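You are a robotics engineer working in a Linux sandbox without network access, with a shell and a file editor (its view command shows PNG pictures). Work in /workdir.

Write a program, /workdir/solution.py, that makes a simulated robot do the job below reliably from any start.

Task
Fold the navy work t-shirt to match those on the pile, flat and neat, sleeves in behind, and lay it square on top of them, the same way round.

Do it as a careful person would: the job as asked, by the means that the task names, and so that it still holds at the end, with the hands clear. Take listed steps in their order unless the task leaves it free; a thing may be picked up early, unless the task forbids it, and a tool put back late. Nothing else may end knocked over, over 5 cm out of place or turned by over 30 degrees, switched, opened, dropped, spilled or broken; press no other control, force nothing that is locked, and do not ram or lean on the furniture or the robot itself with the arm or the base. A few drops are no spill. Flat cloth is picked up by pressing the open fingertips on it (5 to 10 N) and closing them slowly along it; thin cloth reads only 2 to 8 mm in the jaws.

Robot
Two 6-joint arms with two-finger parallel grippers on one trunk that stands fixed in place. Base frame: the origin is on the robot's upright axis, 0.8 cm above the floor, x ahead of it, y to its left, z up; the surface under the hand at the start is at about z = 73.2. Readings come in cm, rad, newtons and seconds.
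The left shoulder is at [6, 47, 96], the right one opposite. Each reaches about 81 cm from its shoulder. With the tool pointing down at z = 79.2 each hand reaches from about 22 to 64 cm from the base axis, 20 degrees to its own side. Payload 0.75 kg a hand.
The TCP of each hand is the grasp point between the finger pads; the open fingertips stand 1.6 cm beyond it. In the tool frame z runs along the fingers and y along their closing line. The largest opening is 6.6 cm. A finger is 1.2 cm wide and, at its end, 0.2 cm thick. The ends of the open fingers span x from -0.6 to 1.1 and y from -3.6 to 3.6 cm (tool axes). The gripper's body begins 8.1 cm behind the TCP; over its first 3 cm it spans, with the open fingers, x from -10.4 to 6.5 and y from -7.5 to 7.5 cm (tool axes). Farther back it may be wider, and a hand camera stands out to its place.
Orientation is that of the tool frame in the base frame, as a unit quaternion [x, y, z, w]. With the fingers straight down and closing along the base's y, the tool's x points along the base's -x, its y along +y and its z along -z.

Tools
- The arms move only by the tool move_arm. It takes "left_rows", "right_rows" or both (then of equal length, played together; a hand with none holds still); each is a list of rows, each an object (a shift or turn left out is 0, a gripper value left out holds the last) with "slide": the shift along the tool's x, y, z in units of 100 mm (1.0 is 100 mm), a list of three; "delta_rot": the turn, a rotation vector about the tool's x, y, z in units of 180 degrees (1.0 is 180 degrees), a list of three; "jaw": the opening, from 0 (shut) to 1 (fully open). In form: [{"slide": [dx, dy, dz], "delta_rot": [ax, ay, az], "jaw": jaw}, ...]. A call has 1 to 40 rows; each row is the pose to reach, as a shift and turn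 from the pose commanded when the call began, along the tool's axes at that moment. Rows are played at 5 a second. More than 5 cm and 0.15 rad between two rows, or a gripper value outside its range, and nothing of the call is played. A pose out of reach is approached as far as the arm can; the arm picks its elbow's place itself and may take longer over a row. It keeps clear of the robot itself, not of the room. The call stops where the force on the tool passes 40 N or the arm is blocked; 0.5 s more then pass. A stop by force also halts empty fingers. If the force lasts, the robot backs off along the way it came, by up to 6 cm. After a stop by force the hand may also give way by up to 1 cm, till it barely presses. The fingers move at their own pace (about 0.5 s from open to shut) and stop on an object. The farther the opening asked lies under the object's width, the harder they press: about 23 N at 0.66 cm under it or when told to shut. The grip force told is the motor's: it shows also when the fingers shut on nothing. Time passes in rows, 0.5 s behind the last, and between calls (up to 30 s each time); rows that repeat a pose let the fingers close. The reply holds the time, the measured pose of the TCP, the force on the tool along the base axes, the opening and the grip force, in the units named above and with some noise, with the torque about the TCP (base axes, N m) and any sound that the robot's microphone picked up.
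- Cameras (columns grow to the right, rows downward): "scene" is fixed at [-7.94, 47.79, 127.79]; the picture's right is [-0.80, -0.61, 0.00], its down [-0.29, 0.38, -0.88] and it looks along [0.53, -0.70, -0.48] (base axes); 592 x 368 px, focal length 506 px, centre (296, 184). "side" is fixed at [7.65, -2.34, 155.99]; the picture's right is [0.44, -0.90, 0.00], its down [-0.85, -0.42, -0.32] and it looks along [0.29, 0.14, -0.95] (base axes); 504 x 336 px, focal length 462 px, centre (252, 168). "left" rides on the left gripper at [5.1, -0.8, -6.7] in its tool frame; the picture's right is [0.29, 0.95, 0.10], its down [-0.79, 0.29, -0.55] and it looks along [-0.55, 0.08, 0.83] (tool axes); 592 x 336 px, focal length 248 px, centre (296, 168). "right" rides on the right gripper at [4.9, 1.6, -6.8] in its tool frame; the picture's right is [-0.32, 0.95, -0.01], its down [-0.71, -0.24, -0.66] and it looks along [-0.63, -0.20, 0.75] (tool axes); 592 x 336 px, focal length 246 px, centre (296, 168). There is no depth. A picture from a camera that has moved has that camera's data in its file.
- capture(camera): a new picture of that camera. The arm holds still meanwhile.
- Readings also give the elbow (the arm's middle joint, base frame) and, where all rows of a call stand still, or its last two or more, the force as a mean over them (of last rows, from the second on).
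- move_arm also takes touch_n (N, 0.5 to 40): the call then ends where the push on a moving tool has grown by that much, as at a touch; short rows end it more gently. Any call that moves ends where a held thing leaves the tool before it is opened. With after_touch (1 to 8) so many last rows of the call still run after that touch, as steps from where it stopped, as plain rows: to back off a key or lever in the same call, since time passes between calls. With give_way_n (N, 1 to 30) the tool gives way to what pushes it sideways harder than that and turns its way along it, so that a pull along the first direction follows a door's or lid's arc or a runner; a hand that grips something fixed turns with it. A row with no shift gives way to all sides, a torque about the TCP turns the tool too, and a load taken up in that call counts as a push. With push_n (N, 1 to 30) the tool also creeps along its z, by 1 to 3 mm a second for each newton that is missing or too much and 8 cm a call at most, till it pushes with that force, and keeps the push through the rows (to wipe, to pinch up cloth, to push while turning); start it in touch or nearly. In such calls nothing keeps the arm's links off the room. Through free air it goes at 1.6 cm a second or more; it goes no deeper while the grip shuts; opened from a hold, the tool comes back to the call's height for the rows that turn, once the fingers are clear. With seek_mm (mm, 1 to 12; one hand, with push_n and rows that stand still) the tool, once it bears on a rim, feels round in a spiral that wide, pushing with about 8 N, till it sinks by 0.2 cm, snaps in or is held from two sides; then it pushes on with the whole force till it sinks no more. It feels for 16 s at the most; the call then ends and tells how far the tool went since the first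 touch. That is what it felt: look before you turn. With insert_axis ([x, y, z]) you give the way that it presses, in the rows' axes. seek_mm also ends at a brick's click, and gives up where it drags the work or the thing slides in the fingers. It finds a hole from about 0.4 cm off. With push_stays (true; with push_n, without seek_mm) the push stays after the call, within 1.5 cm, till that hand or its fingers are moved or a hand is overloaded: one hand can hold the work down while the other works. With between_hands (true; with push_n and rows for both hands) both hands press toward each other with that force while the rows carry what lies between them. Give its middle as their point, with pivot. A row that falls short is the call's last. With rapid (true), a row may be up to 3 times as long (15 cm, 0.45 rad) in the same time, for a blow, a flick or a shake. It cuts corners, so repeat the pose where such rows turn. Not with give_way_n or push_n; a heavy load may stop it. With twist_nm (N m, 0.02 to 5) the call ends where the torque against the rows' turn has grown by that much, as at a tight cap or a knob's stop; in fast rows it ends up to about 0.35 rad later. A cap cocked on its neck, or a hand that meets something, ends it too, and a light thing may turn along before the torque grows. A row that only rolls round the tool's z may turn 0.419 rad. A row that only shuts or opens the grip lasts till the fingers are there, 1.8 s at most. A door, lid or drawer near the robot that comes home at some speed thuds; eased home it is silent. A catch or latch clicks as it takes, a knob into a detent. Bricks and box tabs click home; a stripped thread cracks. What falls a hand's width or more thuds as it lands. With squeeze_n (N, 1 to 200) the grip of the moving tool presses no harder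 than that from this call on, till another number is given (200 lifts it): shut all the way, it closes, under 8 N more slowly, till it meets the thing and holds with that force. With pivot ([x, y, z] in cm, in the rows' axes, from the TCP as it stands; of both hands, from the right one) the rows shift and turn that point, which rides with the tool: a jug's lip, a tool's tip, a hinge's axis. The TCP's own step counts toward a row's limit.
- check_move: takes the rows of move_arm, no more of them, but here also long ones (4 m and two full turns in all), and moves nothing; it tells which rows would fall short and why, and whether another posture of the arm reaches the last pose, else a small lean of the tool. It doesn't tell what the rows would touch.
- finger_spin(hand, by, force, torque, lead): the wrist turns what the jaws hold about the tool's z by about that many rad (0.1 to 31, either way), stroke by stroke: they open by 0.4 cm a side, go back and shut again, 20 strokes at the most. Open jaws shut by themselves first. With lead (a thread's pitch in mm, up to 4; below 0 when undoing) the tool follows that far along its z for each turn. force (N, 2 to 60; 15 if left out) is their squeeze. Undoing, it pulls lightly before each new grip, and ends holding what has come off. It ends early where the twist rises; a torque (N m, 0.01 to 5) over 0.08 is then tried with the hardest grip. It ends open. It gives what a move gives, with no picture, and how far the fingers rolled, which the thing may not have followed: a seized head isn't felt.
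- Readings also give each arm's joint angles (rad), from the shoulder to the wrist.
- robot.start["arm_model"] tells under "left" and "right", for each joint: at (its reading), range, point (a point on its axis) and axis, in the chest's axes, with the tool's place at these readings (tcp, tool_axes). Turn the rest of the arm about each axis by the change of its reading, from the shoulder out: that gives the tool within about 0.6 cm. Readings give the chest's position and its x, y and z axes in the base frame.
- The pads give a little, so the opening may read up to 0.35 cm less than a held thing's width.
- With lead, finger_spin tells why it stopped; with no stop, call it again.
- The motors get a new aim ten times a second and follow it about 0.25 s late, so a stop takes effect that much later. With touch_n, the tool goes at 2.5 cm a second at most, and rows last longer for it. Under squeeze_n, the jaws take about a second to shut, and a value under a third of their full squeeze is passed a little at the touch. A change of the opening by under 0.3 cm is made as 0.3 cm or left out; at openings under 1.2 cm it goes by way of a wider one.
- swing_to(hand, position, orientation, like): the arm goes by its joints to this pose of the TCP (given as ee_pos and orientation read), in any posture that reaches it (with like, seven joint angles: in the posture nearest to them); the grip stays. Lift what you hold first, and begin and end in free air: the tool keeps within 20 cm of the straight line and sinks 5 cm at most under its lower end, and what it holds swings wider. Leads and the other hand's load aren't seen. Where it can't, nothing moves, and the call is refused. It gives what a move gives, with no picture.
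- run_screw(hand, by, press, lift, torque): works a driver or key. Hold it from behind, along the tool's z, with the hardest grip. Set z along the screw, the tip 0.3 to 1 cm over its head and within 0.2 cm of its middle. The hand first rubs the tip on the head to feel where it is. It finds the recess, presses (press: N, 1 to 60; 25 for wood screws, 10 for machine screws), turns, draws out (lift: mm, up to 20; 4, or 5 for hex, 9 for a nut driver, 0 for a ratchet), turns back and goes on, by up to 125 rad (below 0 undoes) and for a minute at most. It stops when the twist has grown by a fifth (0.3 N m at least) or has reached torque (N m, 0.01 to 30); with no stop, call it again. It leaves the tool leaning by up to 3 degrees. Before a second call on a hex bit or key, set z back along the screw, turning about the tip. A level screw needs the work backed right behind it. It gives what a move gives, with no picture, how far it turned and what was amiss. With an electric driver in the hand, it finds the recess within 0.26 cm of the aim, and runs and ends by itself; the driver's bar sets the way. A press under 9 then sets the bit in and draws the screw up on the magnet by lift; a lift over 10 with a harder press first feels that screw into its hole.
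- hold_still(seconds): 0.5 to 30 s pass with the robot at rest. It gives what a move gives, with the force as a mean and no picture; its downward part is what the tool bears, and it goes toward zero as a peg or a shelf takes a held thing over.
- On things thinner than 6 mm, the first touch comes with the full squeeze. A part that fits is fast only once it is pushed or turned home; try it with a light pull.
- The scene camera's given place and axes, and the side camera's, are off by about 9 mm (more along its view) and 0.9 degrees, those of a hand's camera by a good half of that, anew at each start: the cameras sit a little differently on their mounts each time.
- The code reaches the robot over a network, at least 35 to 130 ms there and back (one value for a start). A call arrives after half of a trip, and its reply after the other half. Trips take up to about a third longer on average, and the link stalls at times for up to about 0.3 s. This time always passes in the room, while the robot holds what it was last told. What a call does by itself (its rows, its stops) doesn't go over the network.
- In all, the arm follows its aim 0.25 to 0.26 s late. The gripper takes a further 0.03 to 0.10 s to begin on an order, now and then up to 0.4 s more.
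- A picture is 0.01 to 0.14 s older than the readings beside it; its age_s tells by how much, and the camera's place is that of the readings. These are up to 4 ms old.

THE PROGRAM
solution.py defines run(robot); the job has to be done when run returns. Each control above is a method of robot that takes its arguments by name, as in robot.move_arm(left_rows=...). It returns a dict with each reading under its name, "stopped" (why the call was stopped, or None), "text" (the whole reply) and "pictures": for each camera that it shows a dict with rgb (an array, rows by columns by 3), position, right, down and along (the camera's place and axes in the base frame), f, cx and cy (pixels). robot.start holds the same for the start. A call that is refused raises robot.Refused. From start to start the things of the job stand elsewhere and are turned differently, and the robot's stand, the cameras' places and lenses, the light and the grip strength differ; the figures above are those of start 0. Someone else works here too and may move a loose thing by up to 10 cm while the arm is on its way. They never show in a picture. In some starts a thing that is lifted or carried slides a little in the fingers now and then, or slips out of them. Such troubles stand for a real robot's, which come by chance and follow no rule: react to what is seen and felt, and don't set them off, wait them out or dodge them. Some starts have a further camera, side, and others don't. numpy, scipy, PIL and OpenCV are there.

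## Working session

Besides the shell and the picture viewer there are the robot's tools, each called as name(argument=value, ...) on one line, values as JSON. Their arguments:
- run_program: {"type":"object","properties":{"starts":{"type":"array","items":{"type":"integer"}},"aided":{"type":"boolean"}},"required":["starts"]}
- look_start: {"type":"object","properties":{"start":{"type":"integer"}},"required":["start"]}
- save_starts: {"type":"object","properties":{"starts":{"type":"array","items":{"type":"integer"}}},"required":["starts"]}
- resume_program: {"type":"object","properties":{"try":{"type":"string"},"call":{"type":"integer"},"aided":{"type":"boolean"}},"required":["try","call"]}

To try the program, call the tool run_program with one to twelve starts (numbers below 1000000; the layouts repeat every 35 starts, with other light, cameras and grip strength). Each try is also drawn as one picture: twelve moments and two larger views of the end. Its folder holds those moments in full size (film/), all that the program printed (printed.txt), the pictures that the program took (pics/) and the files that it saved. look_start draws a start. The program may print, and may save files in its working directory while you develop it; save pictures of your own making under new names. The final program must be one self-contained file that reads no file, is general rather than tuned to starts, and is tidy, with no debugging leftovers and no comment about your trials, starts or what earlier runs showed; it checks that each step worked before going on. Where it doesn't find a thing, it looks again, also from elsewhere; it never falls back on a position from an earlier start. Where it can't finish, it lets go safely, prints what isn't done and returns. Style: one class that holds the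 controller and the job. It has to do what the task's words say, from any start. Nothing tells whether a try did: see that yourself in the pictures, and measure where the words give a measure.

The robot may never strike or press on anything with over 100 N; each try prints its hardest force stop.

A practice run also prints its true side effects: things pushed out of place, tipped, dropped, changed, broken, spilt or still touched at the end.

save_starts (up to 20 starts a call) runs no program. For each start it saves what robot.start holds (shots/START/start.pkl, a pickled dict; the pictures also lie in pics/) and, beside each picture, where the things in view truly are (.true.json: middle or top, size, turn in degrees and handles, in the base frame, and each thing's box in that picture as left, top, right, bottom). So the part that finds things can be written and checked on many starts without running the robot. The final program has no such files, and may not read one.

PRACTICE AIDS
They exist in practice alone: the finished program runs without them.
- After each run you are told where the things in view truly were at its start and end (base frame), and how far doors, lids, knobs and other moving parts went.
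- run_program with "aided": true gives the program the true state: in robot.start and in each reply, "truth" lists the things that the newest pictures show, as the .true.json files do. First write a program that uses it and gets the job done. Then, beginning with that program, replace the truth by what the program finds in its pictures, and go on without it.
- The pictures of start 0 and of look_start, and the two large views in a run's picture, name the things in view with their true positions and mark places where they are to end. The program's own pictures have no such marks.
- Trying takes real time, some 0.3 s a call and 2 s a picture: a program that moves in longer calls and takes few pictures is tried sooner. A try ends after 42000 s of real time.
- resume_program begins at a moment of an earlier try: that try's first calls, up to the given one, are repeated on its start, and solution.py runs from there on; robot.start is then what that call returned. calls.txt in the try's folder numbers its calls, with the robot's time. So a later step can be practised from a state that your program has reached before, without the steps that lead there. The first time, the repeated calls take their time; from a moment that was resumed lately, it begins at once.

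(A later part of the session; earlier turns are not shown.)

View /workdir/view/a.png

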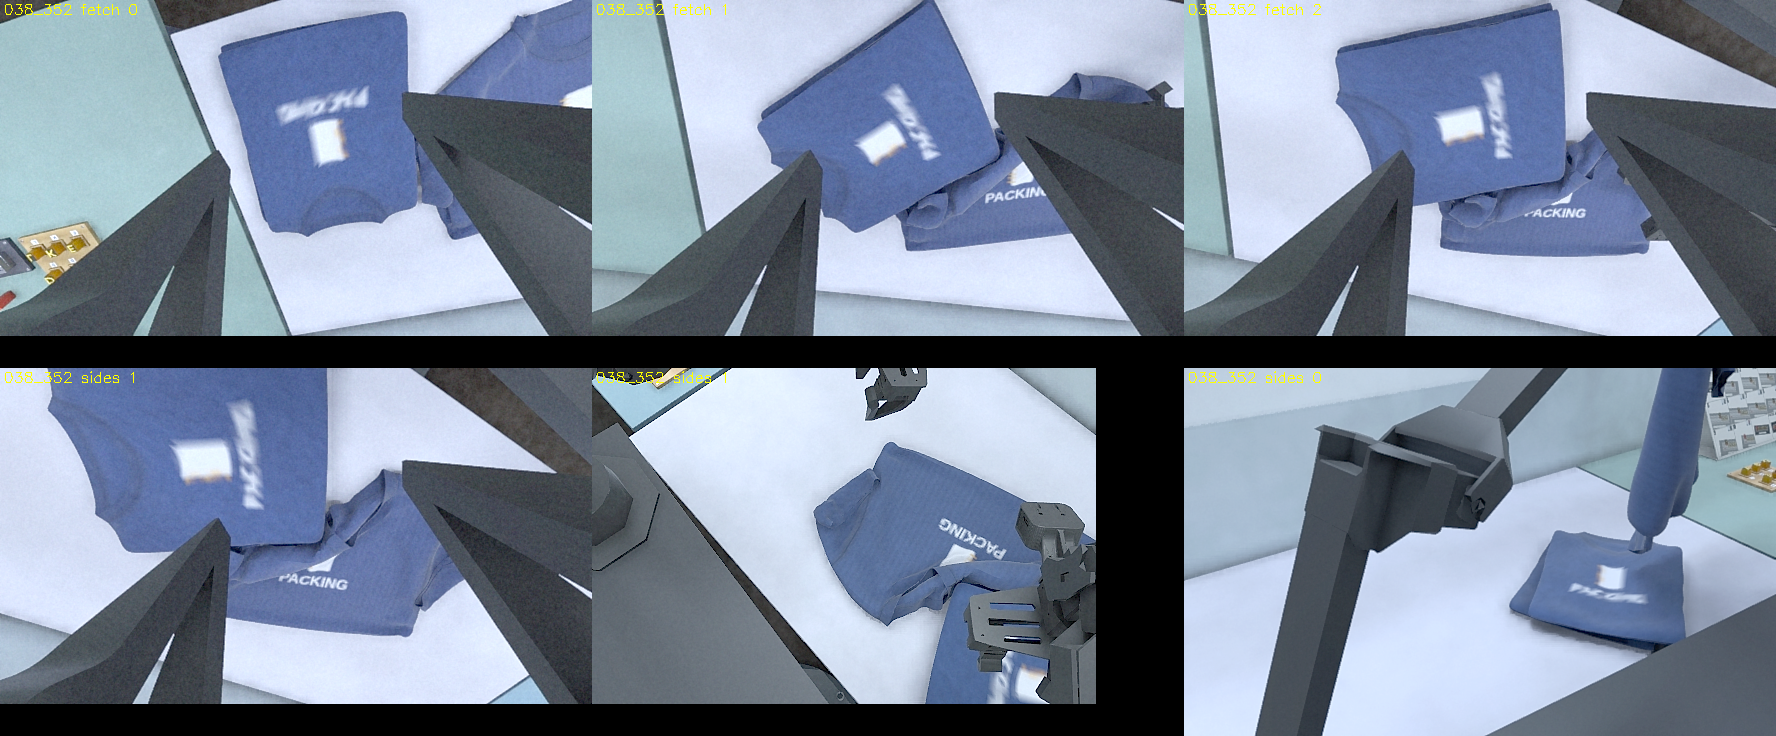

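```bash
cd /workdir && wc -l src/*.py && cat src/1_head.py src/2_motion.py
```

```text
  150 src/1_head.py
  188 src/2_motion.py
  164 src/3_vision.py
  135 src/4_find.py
  302 src/5_job.py
   70 src/9_debug.py
 1009 total
"""Folds a crumpled t-shirt like those on the pile and lays it square on top of them.

Lengths are in cm and headings in degrees, in the base frame; heights count from the table top.
"""
import itertools

import cv2
import numpy as np
from scipy import ndimage
from scipy.optimize import least_squares
from scipy.spatial.transform import Rotation

# The robot: arm lengths, the beam that carries the arms, and points round a gripper (tool axes, from the finger tips).
HANDS = ('left', 'right')
SIDE = {'left': 1, 'right': -1}
SHOULDER = {'left': np.array([6., 47., 96.]), 'right': np.array([6., -47., 96.])}
UPPER, FORE, WRIST, TIP, ELBOW_OFFSET, REACH = 30.59, 30.0, 19.98, 1.6, 0.197, 59.2
BEAM_X, BEAM_Z = 18.2, 87.2
HULL = np.array([*itertools.product((-10.4, -2, 6.5), (-7.5, 0, 7.5), (-9.7, -12.7)),
                 *itertools.product((-4, 4), (-4, 4), (-17, -21.6))])
UP = np.array([0., 0., 1.])

# Likely size of the errors that calibration finds. Arm: joint zeros, joint give, camera mount. Fixed camera: its pose.
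ARM_DOUBT = np.r_[np.radians([.5, .5, .7, 2.5, 1.5, 3, .4, .4, 1.5, 1, .4, .4, .4]), .3, .3, .3]
FIXED_DOUBT = np.diag([.01, .01, .01, .8, .8, .8])
ERRORS = {'left': slice(0, 16), 'right': slice(16, 32), 'scene': slice(32, 38), 'side': slice(38, 44)}

# The chart, a view of the table from straight above: its columns run along x, its rows along y.
CELL, ORIGIN, CHART = 0.2, np.array([6., -80.]), (440, 750)

# The shirt, lying flat: its width, its collar's width, and how far the fold across is from the hem.
HEM, COLLAR, HEM_TO_FOLD = 46.5, 14., 31.4

# The pile: its pose while the shirt is folded onto it, and the radius at which its friction acts when it turns.
DOCK, FRICTION_RADIUS = (np.array([48., -22.]), -55.), 13.2


class Setback(Exception):
    """A step has not worked."""


class Moved(Setback):
    """The shirt no longer lies as the last pictures showed it."""


def unit(v):
    return np.asarray(v, float) / max(np.linalg.norm(v), 1e-9)


def heading(angle):
    return np.array([np.cos(np.radians(angle)), np.sin(np.radians(angle))])


def bearing(v):
    return np.degrees(np.arctan2(v[1], v[0]))


def wrap(angle):
    return (angle + 180) % 360 - 180


def offset(point, angle, ahead, left=0.):
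    """The place so far ahead and to the left of point, for someone who faces along angle."""
    return np.asarray(point[:2], float) + ahead * heading(angle) + left * heading(angle + 90)


def arc(start, end, share):
    """The pose at that share of the steady shift and turn from one pose, a (place, heading), to another."""
    shift, turn = end[0] - start[0], end[1] - start[1]
    chord = share * np.sinc(share * turn / 360) / np.sinc(turn / 360) * np.linalg.norm(shift)
    return offset(start[0], bearing(shift) + (share - 1) * turn / 2, chord), start[1] + share * turn


def local(points, place, angle):
    """How far points lie ahead and to the left of a place, for someone who faces along angle."""
    return (np.asarray(points) - place) @ np.array([heading(angle), heading(angle + 90)]).T


def disk(radius):
    size = 2 * int(round(radius / CELL)) + 1
    return cv2.getStructuringElement(cv2.MORPH_ELLIPSE, (size, size))


def places(mask):
    """Where the set cells of a chart lie."""
    return ORIGIN + CELL * np.argwhere(mask)[:, ::-1]


def sample(chart, points):
    """What a chart holds at these places."""
    cells = np.clip(np.rint((np.asarray(points) - ORIGIN) / CELL).astype(int), 0, np.array(CHART) - 1)
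    return chart[cells[..., 1], cells[..., 0]]


def attitude(yaw, lean=0., toward=0.):
    """Tool axes: fingers down, turned by yaw, then leaned with the tips toward a bearing."""
    lean, toward = np.radians(lean), np.radians(toward)
    tilt = np.stack([lean * np.sin(toward), -lean * np.cos(toward), 0 * lean * toward], -1)
    turn = Rotation.from_rotvec(tilt) * Rotation.from_euler('z', yaw, degrees=True)
    return turn.as_matrix() @ np.diag([-1., 1., -1.])


def arm_shape(hand, tip, along):
    """For tools that point along these ways: wrist from the shoulder, upper arm's angle from upright, forearm's way."""
    wrist = tip - (WRIST + TIP) * along - SHOULDER[hand]
    span, out = np.linalg.norm(wrist, axis=1), np.hypot(wrist[:, 0], wrist[:, 1])
    bend = np.arccos(np.clip((span ** 2 - UPPER ** 2 - FORE ** 2) / (2 * UPPER * FORE), -1, 1))
    upper = np.arctan2(out, wrist[:, 2]) - np.arctan2(FORE * np.sin(bend), UPPER + FORE * np.cos(bend))
    return wrist, upper, np.c_[(np.sin(upper + bend) / out)[:, None] * wrist[:, :2], np.cos(upper + bend)]


def strain(hand, tip, axes, floor, reach=REACH):
    """How far each attitude is from being usable with the finger tips at tip; 0 where it is."""
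    wrist, upper, fore = arm_shape(hand, tip, axes[:, :, 2])
    pitch = np.arccos(np.clip((fore * axes[:, :, 2]).sum(1), -1, 1))
    hull = tip + np.einsum('nij,kj->nki', axes, HULL)
    beam = np.minimum(BEAM_X - hull[..., 0], BEAM_Z - hull[..., 2]).max(1)
    over = [np.linalg.norm(wrist, axis=1) - reach, 20 * (upper - ELBOW_OFFSET - 1.17), 10 * (pitch - 2.08), beam,
            floor + 2.0 - hull[..., 2].min(1)]
    return np.maximum(over, 0).sum(0)


def posture(hand, tip, yaw, floor, level=False):
    """The least leaning attitude that reaches tip, and its strain. level keeps both fingers equally high."""
    if level:
        lean = np.arange(-40., 48.)
        toward, cost = np.full(len(lean), float(yaw)), abs(lean)
    else:
        lean, side = (g.ravel() for g in np.meshgrid(np.arange(0., 110., 2.), np.arange(-180., 180., 15.)))
        toward = bearing(tip - SHOULDER[hand]) + side
        cost = lean * (1 + abs(side) / 300)
    axes = attitude(yaw, lean, toward)
    bad = strain(hand, tip, axes, floor, REACH - 1 if level else REACH)
    best = np.argmin(1e4 * bad + cost)
    return axes[best], bad[best]


def levers(hand, tip, axes, point):
    """How each of an arm's errors turns (rows 0 to 2) and shifts (rows 3 to 5) a point that rides on its tool."""
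    (wrist,), _, (fore,) = arm_shape(hand, tip, axes[None, :, 2])
    across = unit(np.cross(UP, wrist))
    pitch = np.cross(fore, axes[:, 2])
    pitch = unit(pitch * np.sign(pitch @ across) + 0.05 * across)
    hinges = np.array([UP, across, across, fore, pitch, axes[:, 2]])
    pivots = SHOULDER[hand] + np.array([0 * UP, 0 * UP, wrist - FORE * fore, wrist, wrist, wrist])
    joints = np.hstack([hinges, np.cross(hinges, point - pivots)]).T
    load = np.cross(hinges, tip - pivots)[:, 2] / [1, 50, 40, 10, 10, 1]
    return np.hstack([joints, (joints * load)[:, 1:5], np.kron(np.eye(2), axes)]) * ARM_DOUBT


class ShirtFolder:
    """The controller and the job."""

    def __init__(self, robot):
        self.robot = robot
        self.state = dict(robot.start)
        self.errors = np.zeros(ERRORS['side'].stop)
        self.sent = {h: self.reading(h) for h in HANDS}
        self.aim = dict(self.sent)
        self.yaw = dict.fromkeys(HANDS, 0.)
        self.table = 74.
        self.edge = self.size = self.print = self.height = self.home = self.pile = None

    # ---------------------------------------------------------------- moving

    def reading(self, hand):
        """The finger tips and the tool's axes as the motors tell them."""
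        axes = Rotation.from_quat(self.state[hand + '_orientation']).as_matrix()
        return np.array(self.state[hand + '_ee_pos']) + TIP * axes[:, 2], axes

    def amend(self, hand, pose, sign):
        """Turns a pose as read into the true one (sign 1), or a true one into what to ask for (sign -1)."""
        tip, axes = pose
        change = sign * levers(hand, tip, axes, tip)[:, :10] @ self.errors[ERRORS[hand]][:10]
        return tip + change[3:], Rotation.from_rotvec(change[:3]).as_matrix() @ axes

    def tip(self, hand):
        return self.amend(hand, self.reading(hand), 1)[0]

    def lag(self, hand):
        return self.aim[hand][0] - self.tip(hand)

    def holds(self, hand, width=0.08, force=1.5):
        return width < self.state[hand + '_gripper_width'] < 1.2 and self.state[hand + '_grip_force'] > force

    def easy_yaw(self, hand, place, yaw):
        """The yaw nearest to the given one with which both fingers reach down to a place."""
        return min(yaw + np.arange(-60., 61., 3.),
                   key=lambda a: 1e3 * posture(hand, np.r_[place, self.table - 0.5], a, self.table, True)[1] + abs(a - yaw))

    def swing(self, hand, tip, axes, yaw):
        """Takes an empty hand through free air to a pose."""
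        pose = self.amend(hand, (np.array(tip, float), axes), -1)
        self.state.update(self.robot.swing_to(hand=hand, position=(pose[0] - TIP * pose[1][:, 2]).tolist(),
                                              orientation=Rotation.from_matrix(pose[1]).as_quat().tolist()))
        self.sent[hand], self.aim[hand], self.yaw[hand] = pose, (np.array(tip, float), axes), yaw
        self.arrived([hand])

    def arrived(self, hands):
        """Raises a setback if the last move has ended early."""
        self.rep('move', hands)  #D
        why = self.state['stopped'] or next((k for k in self.state if 'out of reach' in k), None)
        if why:
            self.state = {k: v for k, v in self.state.items() if 'out of reach' not in k}
            for hand in hands:
                self.sent[hand] = self.reading(hand)
                self.aim[hand] = self.amend(hand, self.sent[hand], 1)
            raise Setback(f'a move ended early ({why})')

    def glide(self, goals, step=4.5, jaw=None, hold=0, **options):
        """Moves along straight lines, step a row. goals: for each hand equally many (finger tips, tool axes)."""
        paths = {h: [self.sent[h]] for h in goals}
        for poses in zip(*goals.values()):
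            ends = {h: self.amend(h, pose, -1) for h, pose in zip(goals, poses)}
            moves = {h: (tip - paths[h][-1][0], Rotation.from_matrix(axes @ paths[h][-1][1].T).as_rotvec())
                     for h, (tip, axes) in ends.items()}
            count = 1 + int(max(max(np.linalg.norm(shift) / step, np.linalg.norm(turn) / 0.14) - 0.02
                                for shift, turn in moves.values()))
            for h, (shift, turn) in moves.items():
                tip, axes = paths[h][-1]
                paths[h] += [(tip + t * shift, Rotation.from_rotvec(t * turn).as_matrix() @ axes)
                             for t in np.arange(1, count + 1) / count]
        paths = {h: path[1:] + path[-1:] * hold for h, path in paths.items()}
        self.aim.update({h: poses[-1] for h, poses in goals.items()})
        grip = {} if jaw is None else {'jaw': float(jaw)}
        for first in range(0, max(map(len, paths.values())), 40):
            rows = {}
            for h, path in paths.items():
                (tip0, axes0), part = self.sent[h], path[first:first + 40]
                rows[h + '_rows'] = [
                    {'slide': (axes0.T @ (tip - tip0 - TIP * (axes - axes0)[:, 2]) / 10).tolist(),
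                     'delta_rot': (Rotation.from_matrix(axes0.T @ axes).as_rotvec() / np.pi).tolist(), **grip}
                    for tip, axes in part]
            self.state.update(self.robot.move_arm(**rows, **options))
            self.sent.update({h: path[:first + 40][-1] for h, path in paths.items()})
            self.arrived(list(goals))

    def go(self, ways, step=4.5, **options):
        """ways: for each hand equally many (x, y, height[, yaw]). The tools lean only as far as they must."""
        at = {h: np.r_[self.aim[h][0], self.yaw[h]] for h in ways}
        goals = {h: [] for h in ways}
        for points in zip(*ways.values()):
            ends = {h: np.r_[p, at[h][len(p):]] + [0, 0, self.table, 0] for h, p in zip(ways, points)}
            count = 1 + int(max(max(np.linalg.norm((ends[h] - at[h])[:3]) / (2 * step), abs(ends[h] - at[h])[3] / 45)
                                for h in ways))
            for h, t in itertools.product(ways, np.arange(1, count + 1) / count):
                *tip, yaw = at[h] + t * (ends[h] - at[h])
                goals[h].append((np.array(tip), posture(h, np.array(tip), yaw, self.table)[0]))
                if (b := strain(h, np.array(tip), goals[h][-1][1][None], self.table)[0]) > 0: log('  !! strain', h, np.array(tip), b)  #D
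            at = ends
        for h in ways:
            self.yaw[h] = at[h][3]
        self.glide(goals, step, **options)

    def carry(self, ways, **options):
        """Moves the hands that hold the shirt, and checks that they still do."""
        self.go(ways, **options)
        if not all(map(self.holds, ways)):
            raise Setback('the shirt has slipped out of the fingers')

    def press(self, spots, height=0., jaw=0., level=True, force=5., views=None):
        """Sets the finger tips down on what lies at about that height. spots: for each hand (place, yaw).

        With the views that the spots were chosen from, it first makes sure that the cloth still lies as they show it.
        """
        poses, above = {}, {}
        for h, (place, yaw) in spots.items():
            tip = np.r_[place, self.table + height]
            axes, bad = posture(h, tip, yaw, self.table + height, level)
            if bad > 0.8:
                raise Setback(f'the {h} hand cannot reach {np.round(place)}')
            tip += UP * max(-1.1 * axes[2, 0], 0.6 * axes[2, 0])
            poses[h], self.yaw[h] = (tip, axes), yaw
            tip = tip + 3 * UP - 8 * axes[:, 2]
            above[h] = [(tip, posture(h, tip, yaw, self.table, level)[0])]
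        self.glide(above, jaw=jaw)
        if views and self.has_moved(views, spots):
            raise Moved('the shirt keeps being moved')
        self.glide({h: [(tip + 2 * UP, axes)] for h, (tip, axes) in poses.items()})
        free = {h: self.state[h + '_force'][2] for h in spots}
        poses = {h: (tip + self.lag(h) * [0.7, 0.7, 0], axes) for h, (tip, axes) in poses.items()}
        give = {h: min(1, (np.linalg.norm(spots[h][0] - SHOULDER[h][:2]) / 40) ** 2) for h in spots}
        deeper = {h: [(tip + d * UP, axes) for d in (1.6, 0.9, 0.45 - 0.3 * give[h])] for h, (tip, axes) in poses.items()}
        for _ in range(16):
            try:
                self.glide(deeper)
            except Setback:
                if 'force' not in (self.state['stopped'] or ''):
                    raise
            lack = {h: force + free[h] - self.state[h + '_force'][2] for h in spots if self.lag(h)[2] > -0.9}
            deeper = {h: [(self.aim[h][0] - UP * give[h] * (0.25 + min(f, 6) / 15), self.aim[h][1])]
                      for h, f in lack.items() if f > 0}
            if not deeper:
                return
        raise Setback('the finger tips have met nothing')

    def pinch(self, spots, views, opening, enough, inward=None):
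        """Pinches up flat cloth till the fingers hold enough of it, and tells where they did.

        spots: for each hand (place, yaw). enough: the least (width, force) of a good hold.
        inward: for some hands the shift from one try to the next.
        """
        spots, wanting = dict(spots), list(spots)
        for more in (0, 1, 2):
            self.press({h: spots[h] for h in wanting}, jaw=min(1, opening + 0.2 * more), force=5 + 2 * more,
                       views=None if more else views)
            down = {h: self.aim[h] for h in wanting}
            self.glide({h: [down[h]] * 2 for h in wanting}, jaw=0, squeeze_n=60)
            self.glide({h: [(tip + d * UP, axes) for d in (0.2, 1, 3)] for h, (tip, axes) in down.items()},
                       jaw=0, squeeze_n=200)
            log('PINCH', self.stage, more, {h: (self.state[h + '_gripper_width'], self.state[h + '_grip_force']) for h in wanting})  #D
            wanting = [h for h in wanting if not (self.holds(h, *enough) if more < 2 else self.holds(h))]
            if not wanting:
                return {h: place for h, (place, _) in spots.items()}
            self.glide({h: [(down[h][0] + 1.5 * UP, down[h][1])] for h in wanting}, jaw=opening)
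            for h in set(wanting) & set(inward or ()):
                place = spots[h][0] + inward[h]
                yaw = self.easy_yaw(h, place, spots[h][1])
                if posture(h, np.r_[place, self.table], yaw, self.table, True)[1] < 0.5:
                    spots[h] = place, yaw
        raise Setback('a pinch has caught no cloth')

    def let_go(self, ways, opening=0.45):
        """Opens the hands and lifts them off. ways: for each hand the level shift with which it leaves."""
        goals = {}
        for h, way in ways.items():
            tip, axes = self.aim[h]
            goals[h] = [(tip, axes), (tip + np.r_[0.5 * way, 0.6], axes)]
            goals[h] += [(p, posture(h, p, self.yaw[h], self.table)[0]) for p in tip + [(*way, 2.5), (*way, 8)]]
        self.glide(goals, jaw=opening)

    def feel(self, place, height):
        """The z of the surface at a place, by touch."""
        self.press({'right': (place, 0.)}, height + 0.6, jaw=0.2, level=False)
        z = self.tip('right')[2]
        self.go({'right': [(*place, 14)]})
        return z
```

```bash
cd /workdir && cat src/3_vision.py src/4_find.py
```

```text
    # ---------------------------------------------------------------- seeing

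    def shoot(self, camera):
        """A picture, with how the robot's errors bear on the pose of its camera."""
        view = dict(self.robot.capture(camera=camera)['pictures'][camera])
        view['position'] = np.array(view['position'], float)
        view['levers'] = np.zeros((6, len(self.errors)))
        view['levers'][:, ERRORS[camera]] = (levers(camera, *self.reading(camera), view['position'])
                                             if camera in HANDS else FIXED_DOUBT)
        self.keep(view, camera)  #D
        return view

    def look(self, spots, height=40.):
        """Pictures from above. spots: for each hand the place that it is to see."""
        goals = {}
        for h, spot in spots.items():
            way = np.asarray(spot, float) - SHOULDER[h][:2]
            for lean in (15., 10., 5., 0., -6., -12.):
                out = np.linalg.norm(way) + 5 - lean / 6 - height * np.tan(np.radians(24 - lean))
                tip = np.r_[offset(SHOULDER[h], bearing(way), np.clip(out, 26, 46)), self.table + height - 8]
                tip[0] = max(tip[0], 27)
                axes = attitude(bearing(way), lean, bearing(way) + 180)
                if strain(h, tip, axes[None], self.table)[0] == 0:
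                    break
            goals[h], self.yaw[h] = [(tip, axes)], bearing(way)
        self.glide(goals, jaw=1, hold=1)
        return [self.shoot(h) for h in spots]

    def search(self, find, *sights):
        """Looks at these spots, and then from elsewhere, till find has what it seeks. Gives the views and its result."""
        views = []
        for ahead, out in ((0, 0), (-8, 6), (7, -6)):
            for spots in sights:
                views += self.look({h: np.add(spot, (ahead, out * SIDE[h])) for h, spot in spots.items()})
            try:
                return views, find(views)
            except Setback as trouble:
                failure = trouble
                log('SEARCH', trouble)  #D
        raise failure

    def flatten(self, view, image, height):
        """Draws an image of a view onto the chart, as if all that it shows lay at that height."""
        change = view['levers'] @ self.errors
        axes = Rotation.from_rotvec(change[:3]).apply([view['right'], view['down'], view['along']])
        lens = np.array([[view['f'], 0, view['cx']], [0, view['f'], view['cy']], [0, 0, 1]])
        plane = np.c_[[CELL, 0, 0], [0, CELL, 0], np.r_[ORIGIN, self.table + height] - view['position'] - change[3:]]
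        return cv2.warpPerspective(image, lens @ axes @ plane, CHART, flags=cv2.INTER_LINEAR | cv2.WARP_INVERSE_MAP)

    def colours(self, view, height):
        """Charts of where one view shows navy cloth, and where something light: the table, or the print."""
        rgb = self.flatten(view, cv2.GaussianBlur(np.float32(view['rgb']), (0, 0), 0.7), height)
        some = rgb[::6, ::6].reshape(-1, 3)
        some = some[some.min(1) > 0]
        if len(some) < 50:
            return np.zeros((2, *rgb.shape[:2]), bool)
        white = np.median(some[some.min(1) >= np.percentile(some.min(1), 92)], 0)
        red, green, blue = cv2.split(rgb / white + np.float32(0.03))
        navy = np.uint8((blue > 1.3 * red) & (blue > 1.2 * green))
        navy = cv2.dilate(cv2.morphologyEx(navy, cv2.MORPH_OPEN, disk(CELL)), disk(CELL)) > 0
        return navy, green > 0.6

    def chart(self, views, height=0.4):
        """Charts of the cloth, of the bare table round it and of the light print on it, as the views agree on them."""
        navy, light = np.any([self.colours(view, height) for view in views], 0)
        cloth = cv2.morphologyEx(np.uint8(navy), cv2.MORPH_CLOSE, disk(0.6)) > 0
        cloth = ndimage.binary_fill_holes(cloth & ~light)
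        self.show(views, height, cloth, light)  #D
        return cloth, light & ~cloth, light & cloth

    def has_moved(self, views, spots):
        """Whether the hands' cameras now show the cloth round these spots elsewhere than the views did."""
        cloth, bare, _ = self.chart(views)
        for h, (place, _) in spots.items():
            navy, light = self.colours(self.shoot(h), 0.4)
            clash = cv2.erode(np.uint8(cloth & light | bare & navy), disk(1.2))
            near = np.linalg.norm(places(clash) - place, axis=1) < 6
            log('moved', h, near.sum(), 'depth %.1f' % max([0, *sample(CELL * ndimage.distance_transform_edt(cloth & light | bare & navy), place + np.argwhere(disk(6)) * CELL - 6)]))  #D
            if near.any():
                return True
        return False

    def landmarks(self, view):
        """Marks on the cloth that can be found again in other views: chart places, rays as read, descriptions."""
        grey = np.log(self.flatten(view, np.float32(view['rgb']).mean(2), 3) + 12)
        grey = np.uint8(np.clip(128 + 170 * (grey - cv2.GaussianBlur(grey, (0, 0), 12)), 0, 255))
        near = cv2.morphologyEx(np.uint8(self.colours(view, 3)[0]), cv2.MORPH_CLOSE, np.ones((31, 31)))
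        sift = cv2.SIFT_create(600, contrastThreshold=0.02)
        marks = {k.pt: cv2.KeyPoint(*k.pt, k.size, 0, k.response, k.octave)
                 for k in sift.detect(grey, cv2.dilate(near, disk(0.4)))}
        if len(marks) < 6:
            return None
        marks, looks = sift.compute(grey, list(marks.values()))
        spots = ORIGIN + CELL * np.array([k.pt for k in marks])
        rays = np.c_[spots, np.full(len(spots), self.table + 3)] - view['position']
        return spots, rays / np.linalg.norm(rays, axis=1)[:, None], np.sqrt(looks / looks.sum(1)[:, None])

    def calibrate(self, views):
        """Finds the errors of arms and cameras, and a first table height, by making the views' rays meet."""
        self.errors[:] = 0
        found = [(i, marks) for i, marks in enumerate(map(self.landmarks, views)) if marks]
        pairs = []
        for (i, (spots_i, rays_i, looks_i)), (j, (spots_j, rays_j, looks_j)) in itertools.combinations(found, 2):
            unlike = np.sqrt(np.maximum(2 - 2 * looks_i @ looks_j.T, 0))
            unlike[np.linalg.norm(spots_i[:, None] - spots_j, axis=2) > 14] = 9
            match, (best, second) = unlike.argmin(1), np.sort(unlike, 1)[:, :2].T
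            good = np.flatnonzero((best < np.minimum(0.78 * second, 0.5)) & (best == unlike.min(0)[match]))
            if len(good) >= 6:
                pairs += [(i, j, rays_i[k], rays_j[match[k]]) for k in good[::max(1, len(good) // 30)]]
        if len(pairs) < 200:
            return False
        i, j, rays_i, rays_j = map(np.array, zip(*pairs))
        effects, cameras = np.array([v['levers'] for v in views]), np.array([v['position'] for v in views])

        def meet(errors):
            change = effects @ errors
            turns, eyes = Rotation.from_rotvec(change[:, :3]), cameras + change[:, 3:]
            a, b, base = turns[i].apply(rays_i), turns[j].apply(rays_j), eyes[j] - eyes[i]
            normal, off_a, off_b = np.cross(a, b), np.cross(base, a), np.cross(base, b)
            miss = (normal * base).sum(1) / np.sqrt((off_a ** 2 + off_b ** 2).sum(1))
            return miss, eyes[i, 2] + a[:, 2] * (off_b * normal).sum(1) / (normal ** 2).sum(1)

        def costs(errors, scale):
            miss = meet(errors)[0] / scale
            return np.r_[np.sign(miss) * np.sqrt(2 * np.log1p(miss ** 2 / 2)), errors]

        for scale in (0.05, 0.015, 0.004):
            self.errors = least_squares(costs, self.errors, args=(scale,), max_nfev=25).x
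        miss, z = meet(self.errors)
        self.table = np.percentile(z[abs(miss) < 0.005], 10) - 0.6
        self.aim = {h: self.amend(h, self.sent[h], 1) for h in HANDS}
        log('calibrated', len(miss), 'inliers %.2f' % np.mean(abs(miss) < 0.008), 'z', np.percentile(z[abs(miss) < 0.005], [5, 10, 50]))  #D
        return np.mean(abs(miss) < 0.008) > 0.75

    @staticmethod
    def outline(mask):
        """The border of the largest patch of a chart, counterclockwise, a point each CELL."""
        contours = cv2.findContours(np.uint8(mask), cv2.RETR_EXTERNAL, cv2.CHAIN_APPROX_NONE)[0]
        border = max(contours, key=cv2.contourArea, default=())
        if len(border) < 200:
            raise Setback('the cloth is not in sight')
        line = ORIGIN + CELL * border[::1 if cv2.contourArea(border, True) > 0 else -1, 0]
        line = ndimage.gaussian_filter1d(line, 1, axis=0, mode='wrap')
        run = np.r_[0, np.cumsum(np.linalg.norm(np.diff(line, axis=0), axis=1))]
        return np.transpose([np.interp(np.arange(0, run[-1], CELL), run, c) for c in line.T])

    @staticmethod
    def corners(line, bare, least):
        """The indices at which an outline turns outward by at least that angle, with bare table round it."""
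        span = int(1.6 / CELL)
        before, after = line - np.roll(line, span, 0), np.roll(line, -span, 0) - line
        turn = wrap(bearing(after.T) - bearing(before.T))
        peaks = np.flatnonzero((turn > least) & (turn == ndimage.maximum_filter1d(turn, 2 * span, mode='wrap')))
        clear = sample(cv2.dilate(np.uint8(bare), disk(1.4)), line)
        return [k for k in peaks if clear.take(range(k - span, k + span), mode='wrap').mean() > 0.85]

    @staticmethod
    def patches(cloth):
        """The separate things in a chart of cloth, also where they touch, the largest first."""
        cores, count = ndimage.label(ndimage.distance_transform_edt(cloth) > 9 / CELL)
        nearest = ndimage.distance_transform_edt(cores == 0, return_distances=False, return_indices=True)
        owner = cores[tuple(nearest)] * ndimage.binary_propagation(cores, mask=cloth)
        return sorted((owner == k + 1 for k in range(count)), key=np.sum, reverse=True)

    # ---------------------------------------------------------------- finding

    def find_edge(self, views):
        """The table's near edge, as x over y."""
        cloth, bare, _ = self.chart(views, 0)
        top = cv2.morphologyEx(np.uint8(cloth | bare), cv2.MORPH_CLOSE, disk(1))
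        line = self.outline(cv2.morphologyEx(top, cv2.MORPH_OPEN, disk(3)))
        ys = [y for y in range(-40, 41, 2) if np.any(abs(line[:, 1] - y) < 0.5)]
        near = np.float32([(line[abs(line[:, 1] - y) < 0.5, 0].min(), y) for y in ys])
        dx, dy, x, y = cv2.fitLine(near, cv2.DIST_L1, 0, 0.01, 0.01).ravel()
        return np.poly1d([dx / dy, x - y * dx / dy])

    @staticmethod
    def badge(marks):
        """The middle of the largest solid patch of print, if there is one."""
        labels, count = ndimage.label(cv2.morphologyEx(np.uint8(marks), cv2.MORPH_OPEN, disk(1.6)))
        return places(max((labels == k + 1 for k in range(count)), key=np.sum)).mean(0) if count else None

    def measure_pile(self, views):
        """Finds the pile, the printed patch that is all but a rectangle, and takes its measures."""
        cloth, _, marks = self.chart(views, 2.5)
        for patch in self.patches(cloth):
            points, badge = places(patch), self.badge(marks & patch)
            middle, size, angle = cv2.minAreaRect(np.float32(points))
            if badge is None or len(points) * CELL ** 2 < 0.82 * np.prod(size) or not 1.1 < max(size) / min(size) < 1.6:
                continue
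            angle += 90 * (size[0] < size[1])
            angle += 180 * ((places(marks & patch).mean(0) - badge) @ heading(angle) > 0)
            band = abs((points - middle) @ heading(angle)) < 10
            self.size = np.array([max(size), band.sum() * CELL ** 2 / 20])
            self.pile = np.array(middle), wrap(angle)
            self.print = local(places(marks & patch)[::12], *self.pile)
            log('pile', self.pile, self.size, local(badge, *self.pile), len(self.print))  #D
            return
        raise Setback('the pile is not in sight')

    @staticmethod
    def match(terms, middle, angle, spin=2.):
        """The pose, near the given one, at which sets of points cover most of their charts, and that sum of shares."""
        terms = [(cv2.GaussianBlur(np.float32(chart), (0, 0), 2), points) for chart, points in terms]
        for step, count in ((0.8, 18), (0.15, 8)):
            grid = middle + step * np.array(list(itertools.product(range(-count, count + 1), repeat=2)))
            fits = []
            for a in angle + spin * step * np.arange(-count, count + 1):
                turn = np.array([heading(a), heading(a + 90)])
                score = sum(sample(chart, grid[:, None] + points @ turn).mean(1) for chart, points in terms)
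                fits.append((score.max(), a, grid[score.argmax()]))
            fit, angle, middle = max(fits, key=lambda f: f[0])
        return middle, angle, fit

    def match_pile(self, views, middle, angle, height=2.5):
        """The pose, near the given one, at which the pile's rim and print fit the pictures best, and how well."""
        cloth, bare, marks = self.chart(views, height)
        t = np.linspace(-0.85, 0.85, 12)
        rim = np.concatenate([np.c_[t, 0 * t + s][:, ::d] for s in (-1, 1) for d in (1, -1)])
        outward = np.trunc(rim)
        rim = rim * self.size / 2
        collar = outward[:, 0] > 0
        inner = np.r_[rim - outward * np.where(collar, 4.5, 0.6)[:, None], rim * 0.5]
        middle, angle, fit = self.match([(bare, rim + outward * 0.6), (cloth - 2. * bare - 1, inner), (marks, self.print)], middle, angle)
        self.dots([offset(middle, angle, *(self.size / 2 * s)) for s in ((1, 1), (1, -1), (-1, -1), (-1, 1))], closed=True)  #D
        return middle, angle, fit

    def beside_pile(self, cloth, margin=2.):
        """A chart of cloth without the pile."""
        corners = [offset(*self.pile, *((self.size / 2 + margin) * s)) for s in ((1, 1), (1, -1), (-1, -1), (-1, 1))]
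        labels, _ = ndimage.label(cv2.fillConvexPoly(np.uint8(cloth), np.int32((corners - ORIGIN) / CELL), 0))
        return labels == 1 + np.bincount(labels.ravel(), minlength=2)[1:].argmax()

    def hem_corners(self, views):
        """The two corners of the heap that lie toward the robot, far apart: for each hand its own."""
        cloth, bare, _ = self.chart(views)
        line = self.outline(self.beside_pile(cloth))
        x, y = places(np.ones_like(bare)).T
        corners = line[self.corners(line, bare | (x < self.edge(y) + 0.5).reshape(bare.shape), 42)]
        self.dots(corners, (0, 255, 255))  #D
        pairs = [(a, b) for a, b in itertools.permutations(corners, 2)
                 if HEM / 2 < np.linalg.norm(a - b) < HEM + 2 and abs(bearing(a - b) - 90) < 70
                 and max((line - a) @ heading(bearing(a - b) + 90)) < 6]
        if not pairs:
            raise Setback('the corners of the hem are not in sight')
        return dict(zip(HANDS, min(pairs, key=lambda pair: sum(p[0] - self.edge(p[1]) for p in pair)
                                   - 0.7 * np.linalg.norm(pair[0] - pair[1]))))

    def waist(self, views, corners):
        """On the shirt laid with its hem flat: where the fold across meets each side. corners are guesses."""
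        cloth, bare, _ = self.chart(views)
        shirt = self.beside_pile(cloth, 0.5)
        rim = np.array([(0, y) for y in np.arange(-0.9, 1, 0.1)] + [(-x, y) for x in np.arange(0.05, 1, 0.1) for y in (-1, 1)])
        outer, inner = (rim * (HEM_TO_FOLD, HEM / 2 + gap) + (gap, 0) for gap in (1.5, -2))
        middle, _, fit = self.match([(bare, outer), (shirt, inner)], (corners['left'] + corners['right']) / 2,
                                    axis := bearing(corners['left'] - corners['right']) - 90, 0.7)
        log('waist fit %.2f' % fit, middle - (corners['left'] + corners['right']) / 2)  #D
        line, ends = self.outline(shirt), {}
        for h in HANDS:
            ahead, out = (local(line, middle, axis) * (1, SIDE[h]) - (0, HEM / 2)).T
            hem = ahead[(abs(ahead) < 6) & (abs(out + 5.5) < 3)]
            side = out[(abs(ahead + HEM_TO_FOLD - 5) < 5) & (abs(out) < 7)]
            if fit < 1.4 or min(len(hem), len(side)) < 15:
                raise Setback('the lower half of the shirt does not lie flat')
            ends[h] = offset(middle, axis, np.median(hem) - HEM_TO_FOLD, (HEM / 2 + np.median(side) - 2.2) * SIDE[h])
        self.dots(ends.values())  #D
        return ends

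    def shoulder(self, views, neck, axis):
        """On the shirt folded in half: where the left fold starts, near the shoulder. neck and axis are guesses."""
        cloth, bare, marks = self.chart(views)
        shirt = self.beside_pile(cloth, 0.5)
        middle, angle, fit = self.match([(marks & shirt, self.print)], offset(neck, axis, 18), axis + 180, 0.7)
        if fit < 0.3:
            raise Setback('the print is not in sight')
        line = self.outline(shirt)
        tip = offset(middle, angle, self.size[0] / 2 + 0.5, -COLLAR / 2)
        tips = [p for p in line[self.corners(line, bare, 30)] if np.linalg.norm(p - tip) < 4]
        log('shoulder: print', middle, 'axis %.1f fit %.2f' % (angle - 180, fit), 'tips', [local(p, middle, angle) for p in tips])  #D
        tip = min(tips, key=lambda p: np.linalg.norm(p - tip), default=tip)
        axis = bearing(middle - tip) + np.degrees(np.arctan(COLLAR / (self.size[0] + 1)))
        spot = offset(tip, axis, 8, (self.size[1] - COLLAR) / 2 + 0.5)
        self.dots([middle, tip, spot]); log('shoulder: tip', tip, 'axis %.1f' % axis, spot)  #D
        return spot

    def fold_end(self, views, corner):
        """On the shirt folded in half: where the left fold ends, near the far edge. corner is a guess."""
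        cloth, bare, _ = self.chart(views)
        line = self.outline(cloth)
        ends = [k for k in self.corners(line, bare, 30) if np.linalg.norm(line[k] - corner) < 12]
        if not ends:
            raise Setback('the corner of the fold is not in sight')
        end = max(ends, key=lambda k: line[k] @ heading(55))
        fold = line.take(range(end, end - int(20 / CELL), -1), 0, mode='wrap')
        k = np.argmax(np.linalg.norm(fold - line[end], axis=1) > (HEM - self.size[1]) / 2 + 0.9)
        spot = offset(fold[k], bearing(fold[k + 25] - fold[k - 25]) + 90, -var('win', 2.5))
        self.dots([line[end], spot]); log('fold end', line[end], spot)  #D
        return spot
```

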